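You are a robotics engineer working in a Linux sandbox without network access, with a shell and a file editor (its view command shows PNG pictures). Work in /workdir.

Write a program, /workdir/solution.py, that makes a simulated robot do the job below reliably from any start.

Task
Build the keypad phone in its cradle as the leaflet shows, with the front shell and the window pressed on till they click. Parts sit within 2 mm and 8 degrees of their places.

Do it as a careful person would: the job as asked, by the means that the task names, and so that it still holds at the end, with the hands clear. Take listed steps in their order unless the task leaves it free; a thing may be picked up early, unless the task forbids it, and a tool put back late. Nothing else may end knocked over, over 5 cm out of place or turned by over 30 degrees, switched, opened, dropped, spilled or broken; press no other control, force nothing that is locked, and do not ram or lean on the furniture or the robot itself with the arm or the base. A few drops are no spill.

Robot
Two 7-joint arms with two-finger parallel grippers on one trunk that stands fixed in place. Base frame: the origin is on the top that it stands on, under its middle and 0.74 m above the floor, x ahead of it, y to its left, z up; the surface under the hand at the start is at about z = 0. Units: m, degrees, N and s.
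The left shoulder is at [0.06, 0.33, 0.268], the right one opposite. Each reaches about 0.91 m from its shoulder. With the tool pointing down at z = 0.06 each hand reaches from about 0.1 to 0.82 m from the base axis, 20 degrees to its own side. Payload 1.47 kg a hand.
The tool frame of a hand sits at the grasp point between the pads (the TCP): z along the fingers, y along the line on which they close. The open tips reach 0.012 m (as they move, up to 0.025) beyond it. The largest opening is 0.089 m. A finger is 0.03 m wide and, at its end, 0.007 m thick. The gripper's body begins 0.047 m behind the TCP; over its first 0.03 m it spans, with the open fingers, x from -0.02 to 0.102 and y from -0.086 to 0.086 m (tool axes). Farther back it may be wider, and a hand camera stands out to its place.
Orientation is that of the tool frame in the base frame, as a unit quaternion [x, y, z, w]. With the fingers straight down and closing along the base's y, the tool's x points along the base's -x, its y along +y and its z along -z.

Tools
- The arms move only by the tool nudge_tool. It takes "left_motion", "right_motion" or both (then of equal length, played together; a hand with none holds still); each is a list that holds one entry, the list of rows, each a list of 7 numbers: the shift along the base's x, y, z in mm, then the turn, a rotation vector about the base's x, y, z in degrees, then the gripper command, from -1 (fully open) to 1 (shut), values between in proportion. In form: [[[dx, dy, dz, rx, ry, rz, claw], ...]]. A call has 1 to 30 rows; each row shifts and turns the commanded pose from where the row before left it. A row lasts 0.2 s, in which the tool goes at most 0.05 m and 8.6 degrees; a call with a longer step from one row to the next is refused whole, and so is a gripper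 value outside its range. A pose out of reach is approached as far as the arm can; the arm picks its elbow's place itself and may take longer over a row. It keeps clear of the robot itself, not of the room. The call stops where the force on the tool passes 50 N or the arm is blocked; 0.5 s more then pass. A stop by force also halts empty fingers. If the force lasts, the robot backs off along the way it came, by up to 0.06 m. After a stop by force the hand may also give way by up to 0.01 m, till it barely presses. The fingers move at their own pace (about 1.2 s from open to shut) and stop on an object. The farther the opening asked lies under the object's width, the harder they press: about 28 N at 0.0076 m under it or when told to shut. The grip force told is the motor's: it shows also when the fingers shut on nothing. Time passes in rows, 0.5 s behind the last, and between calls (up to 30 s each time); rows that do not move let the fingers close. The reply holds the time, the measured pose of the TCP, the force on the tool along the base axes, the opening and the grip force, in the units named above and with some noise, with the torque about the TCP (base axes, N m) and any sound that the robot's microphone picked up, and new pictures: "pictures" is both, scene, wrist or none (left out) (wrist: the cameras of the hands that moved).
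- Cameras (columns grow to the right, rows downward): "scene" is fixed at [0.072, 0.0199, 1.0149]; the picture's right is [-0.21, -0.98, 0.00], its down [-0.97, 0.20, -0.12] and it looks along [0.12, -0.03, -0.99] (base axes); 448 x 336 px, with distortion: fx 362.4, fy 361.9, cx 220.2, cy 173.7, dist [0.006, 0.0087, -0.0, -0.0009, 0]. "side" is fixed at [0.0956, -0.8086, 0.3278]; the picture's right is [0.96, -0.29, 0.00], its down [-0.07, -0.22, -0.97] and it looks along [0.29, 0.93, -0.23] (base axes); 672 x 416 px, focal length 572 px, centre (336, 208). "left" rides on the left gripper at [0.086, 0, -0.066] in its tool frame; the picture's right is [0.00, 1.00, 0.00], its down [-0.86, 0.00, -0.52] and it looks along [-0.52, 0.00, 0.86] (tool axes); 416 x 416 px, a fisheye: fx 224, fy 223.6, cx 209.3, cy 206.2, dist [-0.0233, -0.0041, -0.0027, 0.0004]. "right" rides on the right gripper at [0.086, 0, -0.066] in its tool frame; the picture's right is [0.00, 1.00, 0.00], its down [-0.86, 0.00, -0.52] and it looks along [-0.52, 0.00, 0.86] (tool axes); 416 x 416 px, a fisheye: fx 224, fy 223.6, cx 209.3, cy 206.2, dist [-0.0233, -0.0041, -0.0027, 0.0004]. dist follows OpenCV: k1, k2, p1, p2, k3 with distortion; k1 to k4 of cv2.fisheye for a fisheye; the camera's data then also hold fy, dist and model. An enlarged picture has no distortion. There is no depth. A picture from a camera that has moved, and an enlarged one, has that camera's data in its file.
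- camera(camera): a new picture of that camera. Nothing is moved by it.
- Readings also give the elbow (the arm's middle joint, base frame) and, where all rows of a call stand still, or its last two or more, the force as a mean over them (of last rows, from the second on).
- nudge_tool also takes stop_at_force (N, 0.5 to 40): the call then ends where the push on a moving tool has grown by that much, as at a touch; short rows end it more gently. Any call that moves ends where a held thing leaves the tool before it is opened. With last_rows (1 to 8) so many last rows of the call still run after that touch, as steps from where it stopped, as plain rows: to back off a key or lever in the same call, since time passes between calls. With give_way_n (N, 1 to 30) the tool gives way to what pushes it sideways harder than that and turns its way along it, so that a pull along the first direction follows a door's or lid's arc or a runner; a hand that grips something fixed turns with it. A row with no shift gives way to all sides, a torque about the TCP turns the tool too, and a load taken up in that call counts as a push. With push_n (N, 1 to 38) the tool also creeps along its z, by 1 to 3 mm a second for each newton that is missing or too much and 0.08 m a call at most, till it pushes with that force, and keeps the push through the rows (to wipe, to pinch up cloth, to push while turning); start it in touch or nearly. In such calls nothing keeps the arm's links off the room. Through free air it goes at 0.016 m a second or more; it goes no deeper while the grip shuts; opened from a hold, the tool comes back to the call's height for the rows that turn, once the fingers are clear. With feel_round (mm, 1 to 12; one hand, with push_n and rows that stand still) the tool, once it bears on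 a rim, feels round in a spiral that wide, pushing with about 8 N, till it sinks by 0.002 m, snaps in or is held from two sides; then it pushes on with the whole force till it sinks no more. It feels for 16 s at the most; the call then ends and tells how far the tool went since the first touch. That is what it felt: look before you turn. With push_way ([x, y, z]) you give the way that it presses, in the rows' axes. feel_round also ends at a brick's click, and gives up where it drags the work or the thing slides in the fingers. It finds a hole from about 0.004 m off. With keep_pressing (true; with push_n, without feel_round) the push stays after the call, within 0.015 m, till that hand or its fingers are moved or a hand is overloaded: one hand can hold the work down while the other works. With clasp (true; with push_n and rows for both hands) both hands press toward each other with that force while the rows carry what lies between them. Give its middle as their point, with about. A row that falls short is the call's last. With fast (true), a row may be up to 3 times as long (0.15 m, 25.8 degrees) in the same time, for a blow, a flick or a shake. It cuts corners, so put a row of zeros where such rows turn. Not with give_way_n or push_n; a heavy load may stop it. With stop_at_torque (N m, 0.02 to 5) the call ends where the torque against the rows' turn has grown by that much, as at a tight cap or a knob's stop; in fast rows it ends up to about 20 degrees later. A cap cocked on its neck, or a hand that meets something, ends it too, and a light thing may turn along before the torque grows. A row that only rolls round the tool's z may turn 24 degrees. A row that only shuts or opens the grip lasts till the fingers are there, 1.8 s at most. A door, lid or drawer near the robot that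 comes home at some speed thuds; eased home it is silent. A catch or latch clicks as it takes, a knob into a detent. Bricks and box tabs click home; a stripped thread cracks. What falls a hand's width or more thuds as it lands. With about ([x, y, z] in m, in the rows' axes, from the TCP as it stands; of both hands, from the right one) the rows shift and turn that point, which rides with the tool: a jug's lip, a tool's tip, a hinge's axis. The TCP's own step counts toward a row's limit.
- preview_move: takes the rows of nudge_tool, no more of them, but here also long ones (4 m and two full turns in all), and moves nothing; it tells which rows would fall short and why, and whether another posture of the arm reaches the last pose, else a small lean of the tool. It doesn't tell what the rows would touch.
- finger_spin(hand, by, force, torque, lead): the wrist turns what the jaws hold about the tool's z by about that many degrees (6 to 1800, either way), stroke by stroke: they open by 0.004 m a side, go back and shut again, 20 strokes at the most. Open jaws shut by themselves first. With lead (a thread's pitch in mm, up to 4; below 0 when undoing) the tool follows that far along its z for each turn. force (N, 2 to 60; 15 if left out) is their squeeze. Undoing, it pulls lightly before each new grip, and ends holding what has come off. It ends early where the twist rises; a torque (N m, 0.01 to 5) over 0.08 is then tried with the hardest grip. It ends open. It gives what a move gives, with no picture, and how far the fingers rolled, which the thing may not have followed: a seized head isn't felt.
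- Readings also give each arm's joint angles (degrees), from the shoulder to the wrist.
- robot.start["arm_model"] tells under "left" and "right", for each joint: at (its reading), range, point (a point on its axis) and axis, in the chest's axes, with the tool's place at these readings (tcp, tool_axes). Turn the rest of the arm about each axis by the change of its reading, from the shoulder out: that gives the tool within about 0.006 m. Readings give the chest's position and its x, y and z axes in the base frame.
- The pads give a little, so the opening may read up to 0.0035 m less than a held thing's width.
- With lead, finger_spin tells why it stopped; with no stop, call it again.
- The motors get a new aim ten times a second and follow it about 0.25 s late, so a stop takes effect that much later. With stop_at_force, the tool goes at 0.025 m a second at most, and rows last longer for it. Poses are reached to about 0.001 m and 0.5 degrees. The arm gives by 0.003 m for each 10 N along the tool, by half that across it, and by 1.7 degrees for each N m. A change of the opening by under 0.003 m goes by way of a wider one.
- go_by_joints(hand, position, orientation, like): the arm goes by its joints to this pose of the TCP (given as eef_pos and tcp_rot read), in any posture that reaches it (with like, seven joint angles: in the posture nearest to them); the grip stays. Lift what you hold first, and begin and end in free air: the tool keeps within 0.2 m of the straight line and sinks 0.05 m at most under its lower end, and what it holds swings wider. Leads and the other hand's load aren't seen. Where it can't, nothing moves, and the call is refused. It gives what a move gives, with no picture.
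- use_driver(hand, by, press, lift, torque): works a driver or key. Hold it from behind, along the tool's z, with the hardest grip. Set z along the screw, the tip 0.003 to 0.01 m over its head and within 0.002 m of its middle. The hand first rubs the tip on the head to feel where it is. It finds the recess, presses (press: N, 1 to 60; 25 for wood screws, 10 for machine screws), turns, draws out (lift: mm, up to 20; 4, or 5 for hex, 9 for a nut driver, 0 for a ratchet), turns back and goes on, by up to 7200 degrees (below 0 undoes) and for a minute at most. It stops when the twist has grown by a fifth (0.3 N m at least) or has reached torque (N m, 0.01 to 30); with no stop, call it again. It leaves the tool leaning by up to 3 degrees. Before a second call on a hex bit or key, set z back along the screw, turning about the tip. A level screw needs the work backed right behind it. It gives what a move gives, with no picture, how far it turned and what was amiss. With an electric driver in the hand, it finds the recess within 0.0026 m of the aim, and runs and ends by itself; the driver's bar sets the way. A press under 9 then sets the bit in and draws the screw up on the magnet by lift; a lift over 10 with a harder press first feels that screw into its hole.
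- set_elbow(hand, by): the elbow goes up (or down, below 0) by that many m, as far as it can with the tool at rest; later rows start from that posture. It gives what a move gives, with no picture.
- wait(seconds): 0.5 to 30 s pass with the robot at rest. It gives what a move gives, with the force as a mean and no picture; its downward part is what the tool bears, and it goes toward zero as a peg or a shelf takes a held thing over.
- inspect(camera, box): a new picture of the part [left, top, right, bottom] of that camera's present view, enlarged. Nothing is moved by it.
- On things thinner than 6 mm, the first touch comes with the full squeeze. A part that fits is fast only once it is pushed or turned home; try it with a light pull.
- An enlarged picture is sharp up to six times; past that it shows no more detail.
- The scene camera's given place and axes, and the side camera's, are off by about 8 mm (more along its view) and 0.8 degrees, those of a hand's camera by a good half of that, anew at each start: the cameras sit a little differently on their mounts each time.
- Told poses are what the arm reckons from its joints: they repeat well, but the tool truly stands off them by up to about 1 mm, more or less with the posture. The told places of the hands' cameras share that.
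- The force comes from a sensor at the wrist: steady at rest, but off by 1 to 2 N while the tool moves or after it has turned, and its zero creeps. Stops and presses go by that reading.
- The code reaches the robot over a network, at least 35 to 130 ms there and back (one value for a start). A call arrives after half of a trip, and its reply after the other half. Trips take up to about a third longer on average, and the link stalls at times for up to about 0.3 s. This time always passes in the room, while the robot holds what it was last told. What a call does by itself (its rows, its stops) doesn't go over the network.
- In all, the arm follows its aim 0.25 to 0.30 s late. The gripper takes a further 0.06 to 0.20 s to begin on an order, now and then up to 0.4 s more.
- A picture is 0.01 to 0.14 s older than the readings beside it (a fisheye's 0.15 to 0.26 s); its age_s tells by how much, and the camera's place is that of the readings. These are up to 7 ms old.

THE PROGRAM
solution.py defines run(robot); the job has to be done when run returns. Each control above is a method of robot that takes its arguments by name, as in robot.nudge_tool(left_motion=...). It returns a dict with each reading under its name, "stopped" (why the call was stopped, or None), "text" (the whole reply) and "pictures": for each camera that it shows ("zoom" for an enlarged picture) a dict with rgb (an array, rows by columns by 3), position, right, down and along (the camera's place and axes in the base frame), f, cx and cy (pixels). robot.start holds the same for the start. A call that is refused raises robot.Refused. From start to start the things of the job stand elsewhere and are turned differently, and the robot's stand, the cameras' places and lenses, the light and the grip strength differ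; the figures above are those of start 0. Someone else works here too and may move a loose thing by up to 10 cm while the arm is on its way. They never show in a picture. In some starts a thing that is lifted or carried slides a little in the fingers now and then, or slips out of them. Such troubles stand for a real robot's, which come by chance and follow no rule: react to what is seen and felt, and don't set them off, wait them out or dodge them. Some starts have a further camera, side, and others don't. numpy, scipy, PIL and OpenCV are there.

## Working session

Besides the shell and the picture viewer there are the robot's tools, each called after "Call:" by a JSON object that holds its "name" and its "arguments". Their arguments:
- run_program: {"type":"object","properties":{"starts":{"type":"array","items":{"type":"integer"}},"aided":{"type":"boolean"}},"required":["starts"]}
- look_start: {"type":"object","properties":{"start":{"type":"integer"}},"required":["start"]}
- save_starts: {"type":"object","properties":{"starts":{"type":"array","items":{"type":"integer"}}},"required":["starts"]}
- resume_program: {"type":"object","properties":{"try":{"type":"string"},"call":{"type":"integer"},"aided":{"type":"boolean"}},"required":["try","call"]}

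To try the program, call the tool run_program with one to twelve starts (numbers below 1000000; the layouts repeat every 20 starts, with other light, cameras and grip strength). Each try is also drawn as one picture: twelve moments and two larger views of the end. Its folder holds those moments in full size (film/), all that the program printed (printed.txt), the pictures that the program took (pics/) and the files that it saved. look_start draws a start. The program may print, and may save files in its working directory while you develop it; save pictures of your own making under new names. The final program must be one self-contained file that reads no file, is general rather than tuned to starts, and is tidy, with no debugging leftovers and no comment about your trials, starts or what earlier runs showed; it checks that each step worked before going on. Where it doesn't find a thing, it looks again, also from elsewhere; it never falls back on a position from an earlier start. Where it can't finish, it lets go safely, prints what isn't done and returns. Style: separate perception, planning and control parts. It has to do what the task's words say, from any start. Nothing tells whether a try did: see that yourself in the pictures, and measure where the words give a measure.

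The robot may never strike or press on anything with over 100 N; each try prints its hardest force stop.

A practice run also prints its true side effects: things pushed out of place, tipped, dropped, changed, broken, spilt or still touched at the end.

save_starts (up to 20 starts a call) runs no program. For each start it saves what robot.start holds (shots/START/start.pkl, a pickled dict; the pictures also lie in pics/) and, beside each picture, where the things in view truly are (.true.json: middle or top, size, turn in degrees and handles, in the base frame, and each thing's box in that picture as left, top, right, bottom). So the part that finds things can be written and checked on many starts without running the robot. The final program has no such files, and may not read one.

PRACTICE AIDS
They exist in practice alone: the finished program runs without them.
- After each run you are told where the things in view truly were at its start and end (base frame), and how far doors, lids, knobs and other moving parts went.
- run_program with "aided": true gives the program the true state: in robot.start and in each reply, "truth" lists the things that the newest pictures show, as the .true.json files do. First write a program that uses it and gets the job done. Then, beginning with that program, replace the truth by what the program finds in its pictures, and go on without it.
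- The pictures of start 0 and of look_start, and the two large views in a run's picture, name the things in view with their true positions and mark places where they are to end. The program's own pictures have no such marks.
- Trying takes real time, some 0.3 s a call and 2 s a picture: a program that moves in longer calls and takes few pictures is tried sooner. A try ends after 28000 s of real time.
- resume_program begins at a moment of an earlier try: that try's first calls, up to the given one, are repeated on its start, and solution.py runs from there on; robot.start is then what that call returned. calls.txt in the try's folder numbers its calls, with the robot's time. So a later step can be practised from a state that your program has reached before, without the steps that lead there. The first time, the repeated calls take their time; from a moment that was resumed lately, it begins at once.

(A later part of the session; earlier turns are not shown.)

```bash
cd /workdir && cat src/35_search.py
```

```text
# --------------------------------------------------------------------------------------
# Perception: finding things by their colours, and measuring where they are
# --------------------------------------------------------------------------------------

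def on_plane(view, plane, points):
    """What the picture shows at a grid of places on a plane, and where it shows anything."""
    pixels = view.project(apply(plane, np.dstack([points, np.zeros(points.shape[:2])])))
    return view.colours(pixels), view.contains(pixels)


@functools.cache
def templates(model, step):
    """(yaw, pattern, mask) for each way in which the model may be turned."""
    outline = model.shapes[0]
    places = grid((0, 0), np.hypot(*outline.size) / 2, step)
    result = []
    for yaw in np.arange(0, model.symmetry, 12 if model.is_small else 6):
        points = places @ turn(Z, yaw)[:2, :2]
        mask = outline.distance(points) < 0
        colours = model.features(model.paint(points, 2 * step))
        result.append((yaw, np.float32((colours - colours[mask].mean()) * mask[..., None]), np.float32(mask)))
    return result


def search(view, model, centre, half, count=1, lean=0 * Z):
    """The poses within `half` of the centre that look most like the model, as (likeness, pose).

    They are level, or all lean by the rotation vector given.
    """
    step = max(0.45 if half < 30 else 0.75, model.radius / 24)
    patterns = templates(model, step)
    border = len(patterns[0][2]) // 2
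    plane, points = pose(centre + model.top, lean), grid((0, 0), half + border * step, step)
    image, seen = on_plane(view, plane, points)
    image = np.float32(model.features(image))
    image[~seen] = image.mean()
    total, squares = image.sum(axis=2), np.square(image).sum(axis=2)
    scores = []
    for _, pattern, mask in patterns:
        variance = (cv2.matchTemplate(squares, mask, cv2.TM_CCORR)
                    - cv2.matchTemplate(total, mask, cv2.TM_CCORR) ** 2 / (3 * mask.sum()))
        contrast = np.linalg.norm(pattern)
        scores.append(cv2.matchTemplate(image, pattern / contrast, cv2.TM_CCORR)
                      / np.sqrt(np.maximum(variance, (0.55 * contrast) ** 2)))
    turns, points = np.argmax(scores, axis=0), points[border:-border, border:-border]
    return [(score, plane @ flat(*points[peak], -model.size[2], patterns[turns[peak]][0]))
            for score, peak in peaks_of(np.max(scores, axis=0), points, 3 if half < 30 else model.radius, count)]


def peaks_of(scores, points, apart, count):
    """The highest peaks of scores on a grid of points, some way apart from each other, with their indices."""
    scores = np.where(scores < cv2.dilate(scores, np.ones((5, 5))), -1, scores)
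    for _ in range(count):
        peak = np.unravel_index(np.argmax(scores), scores.shape)
        yield scores[peak], peak
        scores = np.where(np.linalg.norm(points - points[peak], axis=2) < apart, -1, scores)


def sightings(view, model):
    """Poses at which the view may show the model, as (score from 0 to 1, pose)."""
    found = []
    for score, rough in search(view, model, view.target, view.radius - 5, 4):
        if score > 0.3:
            T, support = best_fit([view], model, [rough], (20, 20, 4, 0, 0, 20), 1 + model.radius / 15)
            level = rough if model.is_small else flat(*T[:2, 3], np.clip(T[2, 3], 0, 12), yaw_of(T))
            found.append(((score + support) / 2, level))
    return found


def specks(view):
    """Places where anything small stands out from plain ground, scored like doubtful sightings."""
    points = grid(view.target, view.radius + 10, 1.0)
    image, seen = on_plane(view, pose(Z * view.target[2]), points)
    image = cv2.GaussianBlur(image, (0, 0), 1.5)
    steps = [np.round(16 * turn(Z, yaw)[0, :2]).astype(int) for yaw in range(0, 360, 30)]
    differences = np.sort([np.linalg.norm(image - np.roll(image, step, (0, 1)), axis=2) for step in steps], axis=0)
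    contrast = cv2.blur(differences[1], (3, 3)) * cv2.erode(np.uint8(seen), np.ones((33, 33)), borderValue=0)
    return [(0.52 + score / 1000, flat(*points[peak], view.target[2]))
            for score, peak in peaks_of(contrast, points, 16, 8) if score > 20]


def two_toned(view):
    """The view with all that has the table's hue made plain, and all else made cream."""
    hue = view.rgb / (view.rgb.sum(axis=2, keepdims=True) + 1)
    warmth = hue @ YELLOW
    table = np.median(hue[warmth <= np.percentile(warmth, 40)], axis=0)
    result = copy.copy(view)
    result.rgb = np.float32(np.where(np.linalg.norm(hue - table, axis=2, keepdims=True) < 0.018, TABLE, CREAM))
    return result


def likeness(view, model, T):
    """How well, from -1 to 1, the picture's colours agree with those of the model at the pose T."""
    pixels = view.project(apply(T, model.spots))
    seen = view.contains(pixels)
    if seen.mean() < 0.3:
        return 0.0
    return np.corrcoef(view.colours(pixels[None])[0, seen].ravel(), model.tints[seen].ravel())[0, 1]


def shows_print(view, model, T):
    """Whether the picture shows the print on the part's top, however dimly, where the pose T puts it."""
    inner = model.shapes[0].distance(model.spots) < -0.7
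    seen, print_ = view.colours(view.project(apply(T, model.spots[inner]))[None])[0], model.tints[inner]
    print_ = print_ - print_.mean(axis=0)
    return np.sum(seen * print_) > 0.17 * np.sum(print_ ** 2)


def at_height(view, model, T, height):
    """The pose at the given height that looks like the pose T in the view."""
    ray = view.camera[:3, 3] - apply(T, model.top)
    return moved(T, ray / ray[2] * (height - T[2, 3]))


def levelled(model, T):
    """The level pose with the middle of the thing's top where it is at T."""
    return flat(*(apply(T, model.top) - model.top), yaw_of(T))


def glimpses(view, model, near):
    """How a part may lie face up near a place, to judge by one close view, as (likeness, part, pose)."""
    found = search(view, model, near, 14 + model.radius / 5, 3)
    if found[0][0] < 0.8 and model.is_small:
        for tilt, yaw in itertools.product((25, 45), range(0, 360, 30)):
            lean = tilt * turn(Z, yaw)[0, :3]
            if angle_between(pose(rotvec=lean)[:3, 2], view.camera[:3, 3] - near) < 65:
                found += [(score - tilt / 900, T) for score, T in search(view, model, near, 18, lean=lean)]
    found.sort(key=score_of, reverse=True)
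    least = max(found[0][0] - 0.2, 0.42 if model.is_small else 0.22)
    return [(score, model, T) for score, T in found[:8] if score > least]


def measure(views, model, roughs):
    """The pose of a thing that looks like one of the rough poses in the first view, and its edge support."""
    def guess(rough, height, yaw, lean=0 * Z):
        return at_height(views[0], model, rough, height) @ turn(Z, yaw) @ pose(model.top, lean) @ pose(-model.top)

    def looks(T):
        return np.mean([likeness(view, model, T) for view in views])

    def refined(guesses, spread):
        T, _ = best_fit(views, model, guesses, spread, 1.2 + model.radius / 25)
        return best_fit(views, model, [T], FREE, 1.2)

    yaws, uprights = range(0, model.symmetry, 180), [levelled(model, rough) for rough in roughs[:3]]
    level = refined([guess(*how) for how in itertools.product(uprights, range(0, 33, 3), yaws)], LEVEL)
    if level[1] > 0.85:
        return level
    leans = [axis * tilt for axis in (X, Y, -X, -Y) for tilt in (7, 15, 30, 45)]
    kinds = [*itertools.product(uprights, yaws, leans), *((rough, 0) for rough in roughs)]
    guesses = [max((guess(rough, height, *turns) for height in range(32)), key=looks) for rough, *turns in kinds]
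    leaning = refined(sorted(guesses, key=looks)[-10:], FREE)
    return leaning if leaning[1] > level[1] + 0.05 else level


def recognise(views, glimpsed):
    """The part and its pose, if the views bear out a glimpse of it face up; else None."""
    score, model, _ = glimpsed[0]
    T, support = measure(views, model, [rough for *_, rough in glimpsed])
    is_face_up = not model.is_small or tilt_of(T) < 60 and shows_print(views[0], model, T)
    if is_face_up and T[2, 3] > -5 and support > (0.6 if len(views) > 1 else 0.7):
        return model, T
    return recognise(views[:1], glimpsed) if len(views) > 1 and score > 0.75 else None


def clearest(views, box, T, half, step):
    """The pose, shifted from T by up to `half`, at which the views show most of the box's edges, and that share."""
    shifts = np.pad(grid((0, 0), half, step).reshape(-1, 2), ((0, 0), (0, 1)))
    shares = np.zeros(len(shifts))
    for view in views:
        points, normals = (values[::2] for values in outline_in(view, box, T))
        pixels, across = view.project(apply(T, points) + shifts[:, None]), normals * 0.3 / view.pixel_size(T[:3, 3])
        contrast = np.sum(np.square(view.colours(pixels + across) - view.colours(pixels - across)), axis=2)
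        shares += np.mean(contrast / (contrast + 100) * view.contains(pixels), axis=1) / len(views)
    return shares.max(), box, moved(T, shifts[np.argmax(shares)])


def is_bare(view, box, T, unevenness):
    """Whether the top of a box at the pose T is all in the box's hue."""
    inner = box.shapes[0].distance(box.spots) < -0.9
    seen = view.colours(view.project(apply(T, box.spots[inner]))[None])[0]
    return angle_between(seen.mean(axis=0), box.tints[0]) < 11 and seen.std(axis=0).max() < unevenness


def glimpses_toppled(view, model, near):
    """How a part may lie toppled near a place, to judge by one close view, as (likeness, box, pose)."""
    found = []
    for box in toppled(model):
        ways = [clearest([view], box, flat(*near, yaw), 16, 0.6) for yaw in range(0, 180, 6)]
        found += sorted((way for way in ways if way[0] > 0.58 and is_bare(view, *way[1:], 60)), key=score_of)[-5:]
    return sorted(found, key=score_of, reverse=True)


def recognise_toppled(views, glimpsed):
    """The box and its pose, if two views bear out a glimpse of it; else None."""
    _, box, T = max((clearest(views, box, at_height(views[0], box, rough, height), 1, 0.5)
                     for _, box, rough in glimpsed for height in range(30)), key=score_of)
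    for spread in (LEVEL, FREE):
        T = fit(views, box, T, spread, 0.5)
        if len(views) > 1 and clearest(views, box, T, 0, 1)[0] > 0.76:
            return (box, T) if any(is_bare(view, box, T, 12) for view in views) else None
    return None


def leaflet_in(view, shell):
    """The pose of the middle of the leaflet's lower edge, with x up its slope and z out of its face."""
    width = LEAFLET_SIZE[1]
    edge = np.array([(0, y, 0) for y in np.linspace(-0.48, 0.48, 24) * width]
                    + [(x, side * width / 2, 0) for side in (-1, 1) for x in np.linspace(10, 130, 8)])
    inward = np.repeat([X, Y, -Y], (24, 8, 8), axis=0)
    paper = unit(np.subtract(CREAM, TABLE)) + 2 * YELLOW
    feet = grid(shell[:2, 3] + (240, 0), 260, 4).reshape(-1, 2)
    feet = np.c_[feet, np.zeros(len(feet))][np.abs(feet[:, 0] - shell[0, 3] - 240) < 130]
    found = []
    for yaw in np.arange(-15, 15.1, 1.5):
        slope = turn(Z, yaw) @ turn(Y, -LEAFLET_SLOPE)
        inside, outside = (view.project(feet[:, None] + apply(slope, edge + by * inward)) for by in (3, -4))
        contrast = np.clip((view.colours(inside) - view.colours(outside)) @ paper, 0, 70)
        scores = np.mean(contrast * view.contains(inside) * view.contains(outside), axis=1)
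        found.append((scores.max(), moved(slope, feet[np.argmax(scores)])))
    return max(found, key=score_of)


def fit_shell(view, near):
    """The back shell's pose in one view of it, turned like the pose `near`."""
    T = flat(*search(view, BACK_SHELL, near[:3, 3], 25)[0][1][:3, 3], yaw_of(near))
    return fit([view], BACK_SHELL, fit([view], SHELL_OUTLINE, T, LEVEL, 5), LEVEL, 0.6)


def calibrate(views, tools, mount, shell):
    """The camera's true place on the tool, and the back shell's pose, from views of it all round."""
    def varied(x):
        return stepped(mount, x[:6]), stepped(shell, x[6:])

    def aim_cameras(x):
        camera_on_tool, T = varied(x)
        for view, tool in zip(views, tools):
            view.camera = tool @ camera_on_tool
        return T

    def mark_misses(x):
        corners = apply(aim_cameras(x), BACK_SHELL.corners)
        return np.concatenate([view.project(corners) - mark for view, mark in zip(views, marks)]).ravel()

    def edge_misses(x):
        T = aim_cameras(x)
        return np.concatenate([e.misses(T) for e in edges])

    x, spread = np.zeros(12), (10, 10, 0, 1, 1, 1, 20, 20, 20, 0.2, 0.2, 10)
    for _ in range(3):
        T = aim_cameras(x)
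        marks = [view.project(apply(fit_shell(view, T), BACK_SHELL.corners)) for view in views]
        for tolerance in (100, 20, 5):
            x = robust_solve(mark_misses, x, spread, 0.02, tolerance)
    for distance in narrowing(0.8):
        T = aim_cameras(x)
        edges = [Edges(view, BACK_SHELL, T, distance) for view in views]
        x = robust_solve(edge_misses, x, spread, np.concatenate([e.weights for e in edges]), tolerances(edges, distance))
    return *varied(x), edge_support(views, BACK_SHELL, [aim_cameras(x)] * len(views))
```

```bash
cd /workdir && cat dev/log.py dev/p.sh dev/lib.py dev/ed.py dev/planall.py dev/t6.py dev/views.py
```

```text
import pickle,time,sys
np.set_printoptions(suppress=True,linewidth=200,precision=2)
LOG=[];TRACE=[];T0=time.time();TRUTH={}
TN={'battery':'grey battery','display':'small display'}
def desc(T): return '%s y%.1f t%.1f'%(T[:3,3].round(1),yaw_of(T),tilt_of(T))
def tru(m):
    o=TRUTH.get(TN.get(m.name,m.name))
    return '' if o is None else 'TRUE %d,%d,%d y%d t%d'%(*np.round(np.array(o['centre'])*1000),o['yaw'],o['tilt'])
_print=print
def print(*a,**k):
    TRACE.append('## '+' '.join(map(str,a)));
    if not str(a[0]).startswith((' ','laid','coax')) and 'DROPPED' not in str(a[0]): _print(*a,**k)
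def wrap_(cls,name,after,before=None):
    f=getattr(cls,name)
    def g(self,*a,**k):
        if before: before(self,*a,**k)
        r=f(self,*a,**k)
        if after: after(r,self,*a,**k)
        return r
    setattr(cls,name,g)
def _call(r,h,c,**k):
    for o in r.get('truth') or []: TRUTH[o['name']]=o
    if c=='inspect': h.raw=r['pictures']['zoom'];return
    if c in('wait','preview_move'): return
    s=h.side;rows=k.get(s+'_motion',[[[0]*7]])[0]
    TRACE.append('%.0f %s %s %s %s pos %s F %s open %.1f/%.1f g%.0f %s %s'%(r['t'],s[0],c[:5],np.sum(rows,axis=0)[:3].round(1),{a:b for a,b in k.items() if a in('push_n','stop_at_force')} or '',(1000*np.array(r[s+'_eef_pos'])).round(1),r[s+'_ft_force'],1000*r[s+'_opening'],h.asked_opening,r[s+'_finger_force'],(r['stopped'] or '')[:75],r.get('heard') or ''))
    if r.get('heard'): print('   heard',r['heard'])
wrap_(Hand,'call',_call)
def _view(v,h,centre,radius):
    LOG.append(dict(pic={k:h.raw[k] for k in('rgb','f','cx','cy')},camera=v.camera,tool=h.tool,opening=h.opening,side=h.side,centre=np.array(centre),radius=radius,truth=dict(TRUTH)))
wrap_(Hand,'view',_view)
_bf=best_fit;LAST=[0]
def best_fit(*a,**k):
    r=_bf(*a,**k);LAST[:]=r[1],LAST[0]
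    if len(a)>3 and a[3]==(3,3,0,0.2,0.2,3):
        t=LOG[-1]['tool'];print('   v%d in hand %.2f'%(len(LOG)-1,r[1]),difference(inverse(t)@r[0],inverse(t)@a[2][0]).round(1),tru(a[1]),'exp',apply(a[2][0],a[1].top/2).round(1))
    if len(a[0])==1: LOG[-1].setdefault('fits',[]).append((a[1].name,a[2][0],r[0]))
    return r
_me=measure;SUP=[]
def measure(*a):
    r=_me(*a);SUP.append(r[1]);return r
_cl=clearest
def clearest(*a):
    r=_cl(*a)
    if a[3]==0: SUP.append(-r[0])
    return r
wrap_(Bench,'measure',lambda r,b,m,n:print('   v%d measured'%(len(LOG)-1),m.name,b.active.side,'%.2f'%(SUP+[0])[0],'/'.join('%.2f'%x for x in SUP[1:]),'NONE near %s'%n[:3,3].round() if r is None else desc(r[1])+('' if r[0] is m else ' BOX%s'%r[0].size),tru(m)),lambda *a:SUP.clear())
wrap_(Bench,'confirm',lambda r,b,h,m,T:print('   v%d confirm %.2f'%(len(LOG)-1,LAST[1]),difference(r,T)[[0,1,5]].round(1)))
wrap_(Bench,'sight_seat',lambda r,b,h,m,T:print('   v%d seat %.2f'%(len(LOG)-1,LAST[0]),difference(h.phone,h.old)[[0,1,5]].round(1)),lambda b,h,m,T:setattr(h,'old',h.phone))
wrap_(Bench,'calibrate',lambda r,b,h:print('   v%d calibrated'%(len(LOG)-1),h.side,desc(h.phone)))
wrap_(Bench,'find_leaflet',lambda r,b:print('   v%d cradle'%(len(LOG)-1),desc(b.cradle),'leaflet',desc(b.room.leaflet)))
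def _sv(r,b):
    out=[]
    for m in SEATS:
        o=TRUTH.get(TN.get(m.name,m.name))
        if m not in b.lying: out.append(m.name+' MISSING')
        elif o and np.linalg.norm(1000*np.array(o['centre'][:2])-b.lying[m][:2,3])>6: out.append(m.name+' OFF '+desc(b.lying[m])+tru(m))
    print('   v%d survey'%(len(LOG)-1),out,[desc(b.lying[m]) for m in PARTS_BOARDS if m in b.lying])
wrap_(Bench,'survey',_sv)
wrap_(Builder,'install',None,lambda b,m:print('   ===== %s t=%.0f real %.0f'%(m.name,b.bench.active.reply['t'],time.time()-T0)))
def _pl(r,b,m,*_):
    h,g=r;b.g=g;print('   plan',h.side,'cost %.1f w%.0f bite %.1f drop %.1f off %.0f tilt %.0f'%(g.cost,g.width,g.bite,g.drop,apply(inverse(g.tool),m.top)[0],180-tilt_of(g.tool)),g.seat_yaw,g.roll or '')
wrap_(Builder,'plan',_pl)
def _fl(r,h,goal,step=1.0):
    if (step==1 or r) and sys._getframe(2).f_code.co_name!='touch': print('   feel',r,difference(h.tool,goal)[:3].round(1))
wrap_(Hand,'feel',_fl)
wrap_(Hand,'grip',lambda r,h,*a,**k:print('   grip %.1f %.0fN'%(h.opening,h.reply[h.side+'_finger_force']),k or ''))
_tc=Builder.touch
def touch(*a):
    r=_tc(*a);print('   touch %.1f'%r);return r
Builder.touch=staticmethod(touch)
def _st(r,h,goal,s,u=9):
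    if u<9: print('   settle',r,len(TRACE)-h.n0,difference(h.tool,goal)[:3].round(1))
wrap_(Hand,'settle',_st,lambda h,*a:setattr(h,'n0',len(TRACE)))
Mishap.__init__=lambda s,*a:(Exception.__init__(s,*a),print('   !',str(a[0]).replace('go_by_joints was refused: it found no way there; nothing moved','R')[:50]))[0]
wrap_(Builder,'coax',None,lambda b,h,m:print('coax',m.name,difference(b.bench.seat(h,m,like=b.bench.lying[m]),b.bench.lying[m]).round(1)))
wrap_(Bench,'is_at_seat',lambda r,b,h,m,w:w[0]==1.5 and print('   off',difference(b.seat(h,m,like=b.lying[m]),b.lying[m])[[0,1,5]].round(1)))
wrap_(Builder,'lay_down',lambda r,b,h,m,*a:print('laid down',m.name))
wrap_(Builder,'press_home',lambda r,b,h,m:print('   done',tru(m)))
wrap_(Hand,'creep',lambda r,h,g,j:print('   crept',(h.joints-j).round()),lambda h,g,j:print('   creep',h.side,desc(h.tool),desc(g)))
_run=run
def run(robot):
    try: _run(robot)
    finally:
        pickle.dump(LOG,open('views.pkl','wb'));open('trace.txt','w').write('\n'.join(TRACE)+'\n');_print('real',round(time.time()-T0))
#!/bin/bash
# p.sh 014_22 [from] [to]
grep "^##" /workdir/runs/${1/_/_start}/trace.txt | cut -c3- | sed -n "/${2:-cradle}/,/${3:-ZZZZ}/p" | tr -s ' ' | sed 's/\[ /[/g; s/ \]/]/g' | awk '/=====|Trying|measured|Giving|survey|laid/{printf "\n"} {printf "%s;",$0}' | cut -c1-${W:-600}; echo
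import glob,sys,pickle,time
sys.path.insert(0,'/workdir/dev')
for f in sorted(glob.glob('/workdir/src/*.py')): exec(compile(open(f).read(),f,'exec'))
from layouts import layout
np.set_printoptions(suppress=True,linewidth=200,precision=2)
def true_leaflet(s):
    o=layout(s)['leaflet'];return flat(*np.array(o['centre'][:2])*1000,0,o['yaw']+90)@pose((-96.5,0,0))@turn(Y,-55)
def arms_of(st):
    chest=frame(1000*np.array(st['chest position']),st['chest axes'])
    return [Arm(st['arm_model'][k],chest) for k in('left','right')]
def load(run):
    L=pickle.load(open(glob.glob('/workdir/runs/%s'%run.replace('_start','_').replace('_','_start'))[0]+'/views.pkl','rb'));V=[]
    for l in L:
        v=View(l['pic'],l['camera'],l['centre'],l['radius']);v.l=l;v.tool=l['tool']
        for b in hand_outlines(l['opening']): v.hide(apply(l['tool'],b))
        V.append(v)
    return V
def draw(view,items,sc=2,reach=0.6):
    im=(view.rgb*(0.6+0.4*view.visible[...,None])*1.2).clip(0,255).astype(np.uint8)[...,::-1]
    im=cv2.resize(im,None,fx=sc,fy=sc,interpolation=cv2.INTER_CUBIC)
    for model,T in items:
        e=Edges(view,model,T,reach)
        for p,m in zip(view.project(apply(T,e.points)),e.misses(T)):
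            cv2.circle(im,tuple(np.round((p+.5)*sc-.5).astype(int).tolist()),1,(0,255,0) if abs(m)<1 else (0,0,255),-1)
    return im
def show(ims,cols=3,out='a'):
    H=max(i.shape[0] for i in ims);W=max(i.shape[1] for i in ims);m=np.zeros((-(-len(ims)//cols)*H,min(cols,len(ims))*W,3),np.uint8)
    for k,i in enumerate(ims): m[k//cols*H:k//cols*H+i.shape[0],k%cols*W:k%cols*W+i.shape[1]]=i
    cv2.imwrite(f'/workdir/v/{out}.png',m)
NAMES={'back shell':BACK_SHELL,'vibration motor':MOTOR,'camera module':CAMERA,'loudspeaker':LOUDSPEAKER,'antenna block':ANTENNA,'grey battery':BATTERY,'earpiece':EARPIECE,'main board':MAIN_BOARD,'front shell':FRONT_SHELL,'display window':WINDOW,'small display':DISPLAY,'key mat':KEY_MAT}
def truth_of(s): return {NAMES[n]:flat(*np.array(o['centre'][:2])*1000,o['foot_top_z'][0]*1000,o['yaw']) for n,o in layout(s).items() if n in NAMES}
def desc(T): return '%s y%.1f t%.1f'%(T[:3,3],yaw_of(T),tilt_of(T))
import re
BYNAME={m.name:m for m in SEATS}
def pairs(run):
    out=[];last=None
    for l in open(glob.glob('/workdir/runs/%s'%run.replace('_start','_').replace('_','_start'))[0]+'/printed.txt'):
        g=re.match(r' *\[view (\d+)',l)
        if g: last=int(g[1])
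        g=re.match(r'measured ([a-z ]+) (left|right)',l)
        if g: out.append((BYNAME[g[1]],last-1))
    return out
def mkview(l):
    v=View(l['pic'],l['camera'],l['centre'],l['radius']);v.l=l;v.tool=l['tool']
    for b in hand_outlines(l['opening']): v.hide(apply(l['tool'],b))
    return v
def all_cases():
    for k,c in pickle.load(open('/workdir/dev/cases.pkl','rb')).items():
        c['m']=BYNAME[c['model']];c['key']=k;yield c
def sub(f,a,b):
    import glob
    f=glob.glob('/workdir/src/%s*'%f)[0]
    s=open(f).read();assert s.count(a)==1,(f,a,s.count(a));open(f,'w').write(s.replace(a,b))
def between(f,a,b,new):
    import glob
    f=glob.glob('/workdir/src/%s*'%f)[0]
    s=open(f).read();i=s.index(a);j=s.index(b,i) if b else len(s);open(f,'w').write(s[:i]+new+s[j:])
exec(open('/workdir/dev/lib.py').read())
class R:
    Refused=Exception
def mk(s):
    r=R();r.start=pickle.load(open(f'/workdir/shots/{s}/start.pkl','rb'));b=Builder(r);B=b.bench;t=truth_of(s);L=layout(s)
    B.room.leaflet=true_leaflet(s);B.cradle=t[BACK_SHELL]
    for h in B.hands: h.phone=B.cradle
    B.active=B.hands[0]
    for m,T in t.items():
        if m is not BACK_SHELL: B.lying[m]=T
        if m in STANDS: B.lying[STANDS[m]]=flat(*T[:2,3],0,yaw_of(T))
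    for m,k in zip(PARTS_BOARDS,('parts board L','parts board R')):
        if k in L: B.lying[m]=flat(*np.array(L[k]['centre'][:2])*1000,0,L[k]['yaw'])
    return b
if __name__=='__main__':
  for s in map(int,sys.argv[1:]):
    b=mk(s);B=b.bench;out=[];t0=time.time()
    for m in SEATS:
        if m in B.lying:
            T=B.lying[m];vs=''
            for h in B.by_ease(T[:3,3]):
                g=B.room.viewpoint(h.arm,h.tool,T[:3,3]+m.top,60,slant=-12)
                if g is not None:
                    v=R();v.camera=g@pose(CAMERA_ON_TOOL);g2=B.room.viewpoint(h.arm,g,T[:3,3]+m.top,60,earlier=[v],slant=33)
                    vs=h.side[0]+('1' if g2 is None else '');break
            try: h,g=b.plan(m,B.seat(B.active,m));out.append('%s %s>%s w%.0f b%.1f d%.1f o%.0f p%.0f%s'%(m.name[:3],vs or 'NOVIEW',h.side[0],g.width,g.bite,g.drop,apply(inverse(g.tool),m.top)[0],180-tilt_of(g.tool),' ASIDE'*(g.seat_yaw is None)))
            except Mishap as e: out.append(str(e))
            B.lying.pop(m)
        b.pressing_pose(B.by_ease(B.cradle[:3,3])[0],m,B.seat(B.active,m))
        B.built[m]=inverse(B.cradle)@B.seat(B.active,m)
    print(s,round(time.time()-t0),' | '.join(out),flush=True)
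_travel=Hand.travel;DROPPED=set();RNG=[]
def travel_(hand,goal):
    m=hand.load
    if m and m.name not in DROPPED:
        DROPPED.add(m.name);rng=RNG[0];hand.rise()
        stops=hand.room.route(hand.arm,hand.joints,goal,hand.opening,hand.trail)
        if stops:
            f=rng.uniform(0.1,1);j0=hand.joints;j=j0+(stops[0][1]-j0)*f;T=hand.arm.placed(j)[2]
            if hand.swing(T,j):
                way=unit((goal[:3,3]-T[:3,3])*(1,1,0));tilt=rng.normal(0,12 if m.is_small else 3,2).clip(-20,20)
                T2=stepped(T,np.r_[0,0,6,tilt,0])
                if hand.posture(T2) is not None and hand.posture(moved(T2,40*way)) is not None: hand.move(T2)
                else: way*=0
                hand.load=None;hand.asked_opening=hand.opening+4
                hand.play([np.r_[10*way,0,0,0]]*4);hand.aim=hand.tool
                hand.act('wait',seconds=0.5)
                raise Slip(f'{m.name} DROPPED')
    return _travel(hand,goal)
Hand.travel=travel_
_install=Builder.install
def install_(b,m):
    if not RNG: RNG.append(np.random.default_rng(int(abs(b.bench.hands[0].mount[0,3])*1e4)))
    try: _install(b,m)
    except Mishap as e:
        print('FAILED',e,tru(m));b.let_go()
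        if m in (MAIN_BOARD,FRONT_SHELL): raise
Builder.install=install_
import sys,pickle,cv2,numpy as np,glob
# views.py run ids... [run ids...] (a-b ranges) ; out v/a.png
ims=[]
for a in sys.argv[1:]:
    if '_' in a: L=pickle.load(open(glob.glob('/workdir/runs/%s*'%a.replace('_','_start',1).replace('startstart','start'))[0]+'/views.pkl','rb'));continue
    if '-' in a: x,y=a.split('-');ids=range(int(x),min(int(y)+1,len(L)))
    else: ids=[int(a)]
    ims+=[(i,L[i]['pic']['rgb']) for i in ids]
n=len(ims);cols=min(n,4 if n<=12 else 6);S=416 if n<=3 else 330 if n<=12 else 260
m=np.zeros((-(-n//cols)*S,cols*S,3),np.uint8)
for k,(i,im) in enumerate(ims):
    im=cv2.resize(im[...,::-1],(S,S),interpolation=cv2.INTER_AREA);cv2.putText(im,str(i),(3,14),0,.5,(0,255,255))
    m[k//cols*S:k//cols*S+S,k%cols*S:k%cols*S+S]=im
cv2.imwrite('/workdir/v/a.png',m)
```

```bash
cd /workdir; for r in 025_41 025_42 025_44 025_47 025_49 025_53; do echo == $r; grep -n -B14 "did not meet" runs/${r/_/_start}/trace.txt | grep -v "Trying" | cut -c1-210 | tail -32; done 2>&1 | head -150
```

```text
== 025_41
172-362 l nudge [ 0.   0.  37.3]  pos [221.6 -87.8  63.4] F [0.0, 0.1, 0.2] open 6.4/0.4 g23  
173-366 l go_by [0 0 0]  pos [ 284.7 -111.7   62.8] F [0.3, -0.2, -0.1] open 6.4/0.4 g23  
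174-##    v65 in hand 0.94 [-0.3  0.   0.  -0.   0.2  0.6] TRUE 285,-124,40 y89 t0 exp [ 284.8 -123.4   39.6]
175-##    v66 seat 0.62 [ 0.  -0.2  0.1]
176-369 l nudge [ -0.1   0.2 -19. ] {'stop_at_force': 3} pos [ 285.  -111.8   43.5] F [0.0, 0.1, -0.1] open 6.4/0.4 g23  
177-370 l nudge [ 0.  0. -3.] {'stop_at_force': 3} pos [ 285.  -111.2   40.7] F [0.1, -0.1, -0.2] open 6.4/0.4 g23  
178-##    settle False 1 [-0.   0.3 -0.3]
179-371 l nudge [0. 0. 0.]  pos [ 285.1 -111.5   40.7] F [0.0, 0.0, 0.0] open 9.9/10.4 g0  
180-372 l nudge [ 0.   0.  22.3]  pos [ 285.  -111.2   63.3] F [0.2, 0.0, 0.4] open 9.9/10.4 g0  
181-##    v67 confirm 0.58 [ 0.3 -0.9  0.5]
182-376 l nudge [0. 0. 0.]  pos [ 285.1 -111.4   63.3] F [0.0, 0.1, 0.0] open 0.0/0.6 g20  
183-376 l go_by [0 0 0]  pos [ 287.5 -124.2   63.6] F [-0.1, 0.1, -0.2] open 0.0/0.6 g20  
184-378 l nudge [  0.    0.  -16.1] {'stop_at_force': 3} pos [ 287.4 -123.7   46.4] F [0.2, -0.2, 0.2] open 0.0/0.6 g20  
185-380 l nudge [ 0.   0.  -7.5] {'stop_at_force': 3} pos [ 287.8 -124.    42.5] F [0.3, 0.8, 4.0] open 0.0/0.6 g20  
186:##    ! the fingers did not meet the vibration motor
188-382 l nudge [0. 0. 0.]  pos [ 287.  -124.1   42.6] F [-0.7, 2.1, 9.4] open 4.0/4.0 g0  
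189-383 l nudge [ 0.   0.  20.4]  pos [ 286.8 -123.9   60.1] F [0.1, -0.2, -0.2] open 4.0/4.0 g0  
190-384 l go_by [0 0 0]  pos [ 285.5 -240.2   83.7] F [0.0, -0.3, -0.3] open 4.0/4.0 g0  
191-386 l nudge [0. 0. 0.]  pos [ 285.3 -240.    83.7] F [0.0, 0.0, -0.1] open 60.1/60.0 g0  
192-389 l go_by [0 0 0]  pos [ 285.1 -123.8   84.1] F [0.0, 0.1, 0.0] open 60.1/60.0 g0  
193-##    v69 measured vibration motor left 0.61  [ 286.2 -124.2   14.2] y90.4 t13.5 TRUE 285,-124,16 y90 t0
194-## coax vibration motor [-0.9  0.4 -0.7  4.1 12.8 -0.4]
195-394 l nudge [0. 0. 0.]  pos [ 285.  -123.7   83.9] F [0.2, 0.0, 0.0] open 0.0/0.6 g17  
196-395 l go_by [0 0 0]  pos [ 287.6 -124.1   63.3] F [0.6, -0.2, 0.3] open 0.0/0.6 g18  
197-396 l nudge [  0.    0.  -14.5] {'stop_at_force': 3} pos [ 286.7 -123.7   48.7] F [-0.1, 0.0, -0.2] open 0.0/0.6 g18  
198-398 l nudge [ 0.   0.  -7.5] {'stop_at_force': 3} pos [ 287.  -124.1   42.5] F [-0.9, 3.2, 10.4] open 0.0/0.6 g17  
199:##    ! the fingers did not meet the vibration motor
== 025_42
219-##    v92 seat 0.60 [-0.7  0.3  0. ]
220-##    v93 confirm 1.00 [-0.2  0.  -0.2]
221-##    PRESSED -0.27 0
222-##    off [ 0.2 -0.   0.2]
223-##    done TRUE 300,76,16 y180 t0
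224-##    ===== loudspeaker t=415 real 738
225-417 r go_by [0 0 0]  pos [414.4  98.7  75. ] F [0.3, 0.0, 0.0] open 59.5/60.0 g0  
226-420 r go_by [0 0 0]  pos [416.7 212.3  74.9] F [0.4, 0.0, -0.4] open 59.5/60.0 g0  
227-##    v95 measured loudspeaker right 0.87  [416.8 213.6   0. ] y119.3 t0.0 TRUE 415,213,3 y120 t0
228-##    plan right cost 2.5 w22 bite 4.2 drop 1.8 off -4 tilt 0 0 
229-424 r nudge [0. 0. 0.]  pos [416.9 212.1  74.9] F [0.1, -0.1, -0.4] open 0.0/0.6 g20  
230-428 r go_by [0 0 0]  pos [418.8 210.4  63.8] F [-0.1, 0.3, -0.1] open 0.0/0.6 g20  
231-430 r nudge [  0.    0.  -29.6] {'stop_at_force': 3} pos [418.7 209.8  33.7] F [-0.3, 0.1, 0.3] open 0.0/0.6 g20  
232-432 r nudge [ 0.   0.  -7.5] {'stop_at_force': 3} pos [418.7 210.1  26.4] F [0.3, 0.1, -0.4] open 0.0/0.6 g20  
233:##    ! the fingers did not meet the loudspeaker
== 025_44
== 025_47
166-##    v74 seat 0.66 [ 0.2 -0.5 -0.1]
167-##    v75 confirm 0.49 [ 0.  -0.6  0.2]
168-##    PRESSED 0.03 0
169-##    off [-0.   0.6 -0.2]
170-##    done TRUE 236,-124,16 y90 t0
171-##    ===== camera module t=380 real 673
172-382 l go_by [0 0 0]  pos [335.2 192.1  75.1] F [-0.1, -0.2, -0.2] open 59.8/60.0 g0  
173-385 l go_by [0 0 0]  pos [333.8 308.1  75.2] F [0.2, -0.2, 0.1] open 59.8/60.0 g0  
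174-##    v77 measured camera module left 1.00  [333.7 309.    0. ] y33.1 t0.0 TRUE 333,309,3 y33 t0
175-##    plan left cost 5.7 w9 bite 4.0 drop 3.4 off 9 tilt 8 270 
176-389 l nudge [0. 0. 0.]  pos [333.7 308.1  75. ] F [-0.1, -0.2, 0.2] open 0.0/0.6 g20  
177-395 l go_by [0 0 0]  pos [339.2 312.3  63.3] F [0.2, -0.2, -0.3] open 0.0/0.6 g20  
178-397 l nudge [  0.    0.  -27.9] {'stop_at_force': 3} pos [338.8 312.8  35.3] F [-0.2, 0.0, 0.3] open 0.0/0.6 g21  
179-399 l nudge [ 0.   0.  -7.5] {'stop_at_force': 3} pos [339.6 312.9  27.6] F [0.3, 0.1, -0.2] open 0.0/0.6 g20  
180:##    ! the fingers did not meet the camera module
== 025_49
== 025_53
172-392 r nudge [ 0.   0.  36.8]  pos [385.7  18.5  63.1] F [-0.1, 0.0, -0.2] open 6.5/0.4 g6  
173-395 r go_by [0 0 0]  pos [286.  -11.5  62.6] F [-0.1, -0.1, 0.0] open 6.5/0.4 g6  
174-##    v83 in hand 0.86 [-0.4  0.1 -0.  -0.   0.2  0.1] TRUE 286,-24,39 y-90 t1 exp [286.2 -23.8  39.6]
175-##    v84 seat 0.70 [ 0.2 -0.  -0.1]
176-398 r nudge [  0.1   0.4 -18.8] {'stop_at_force': 3} pos [286.2 -11.4  44.1] F [-0.4, -0.2, 0.0] open 6.5/0.4 g6  
177-398 r nudge [ 0.  0. -3.] {'stop_at_force': 3} pos [286.3 -11.4  41. ] F [0.2, 0.2, 0.0] open 6.5/0.4 g6  
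178-##    settle False 1 [ 0.1 -0.1 -0.2]
179-400 r nudge [0. 0. 0.]  pos [286.4 -11.3  41.1] F [0.4, 0.3, 0.6] open 9.9/10.4 g0  
180-401 r nudge [ 0.   0.  21.9]  pos [286.3 -11.4  63.3] F [0.0, 0.4, -0.3] open 9.9/10.4 g0  
181-##    v85 confirm 0.53 [ 0.3 -0.5 -1.3]
182-404 r nudge [0. 0. 0.]  pos [286.2 -11.5  62.9] F [0.3, 0.1, -0.3] open 0.0/0.6 g22  
183-405 r go_by [0 0 0]  pos [288.  -24.4  62.5] F [0.2, 0.0, -0.1] open 0.0/0.6 g22  
184-407 r nudge [  0.    0.  -15.7] {'stop_at_force': 3} pos [288.2 -23.8  47. ] F [0.2, -0.1, 0.2] open 0.0/0.6 g22  
185-409 r nudge [ 0.   0.  -7.5] {'stop_at_force': 3} pos [288.9 -23.   43.4] F [0.5, 0.5, 4.8] open 0.0/0.6 g22  
186:##    ! the fingers did not meet the vibration motor
```

```bash
cd /workdir && python3 dev/views.py 025_53 0-26 && W=400 dev/p.sh 025_53 cradle "= vib" | head
```

```text
 v2 cradle [295.1 22.4 12.] y-90.0 t0.0 leaflet [515.1 102.4 0.] y-7.5 t55.0; ! the views of the back shell do not agree;
 Trying again: the views of the back shell do not agree.; ! the views of the back shell do not agree;
 Trying again: the views of the back shell do not agree.; feel True [0.4 -0.1 4.4]; v20 calibrated left [292.5 20.1 12.4] y-90.1 t0.0; feel True [0.3 0.4 4.4]; v26 calibrated right [293.6 20.2 12.4] y-90.0 t0.0;
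 v56 survey [] ['[359.2 230.5 0.] y84.7 t0.0', '[318.2 -200.9 0.] y73.5 t0.0'];
 ===== vibration motor t=173 real 427;
```

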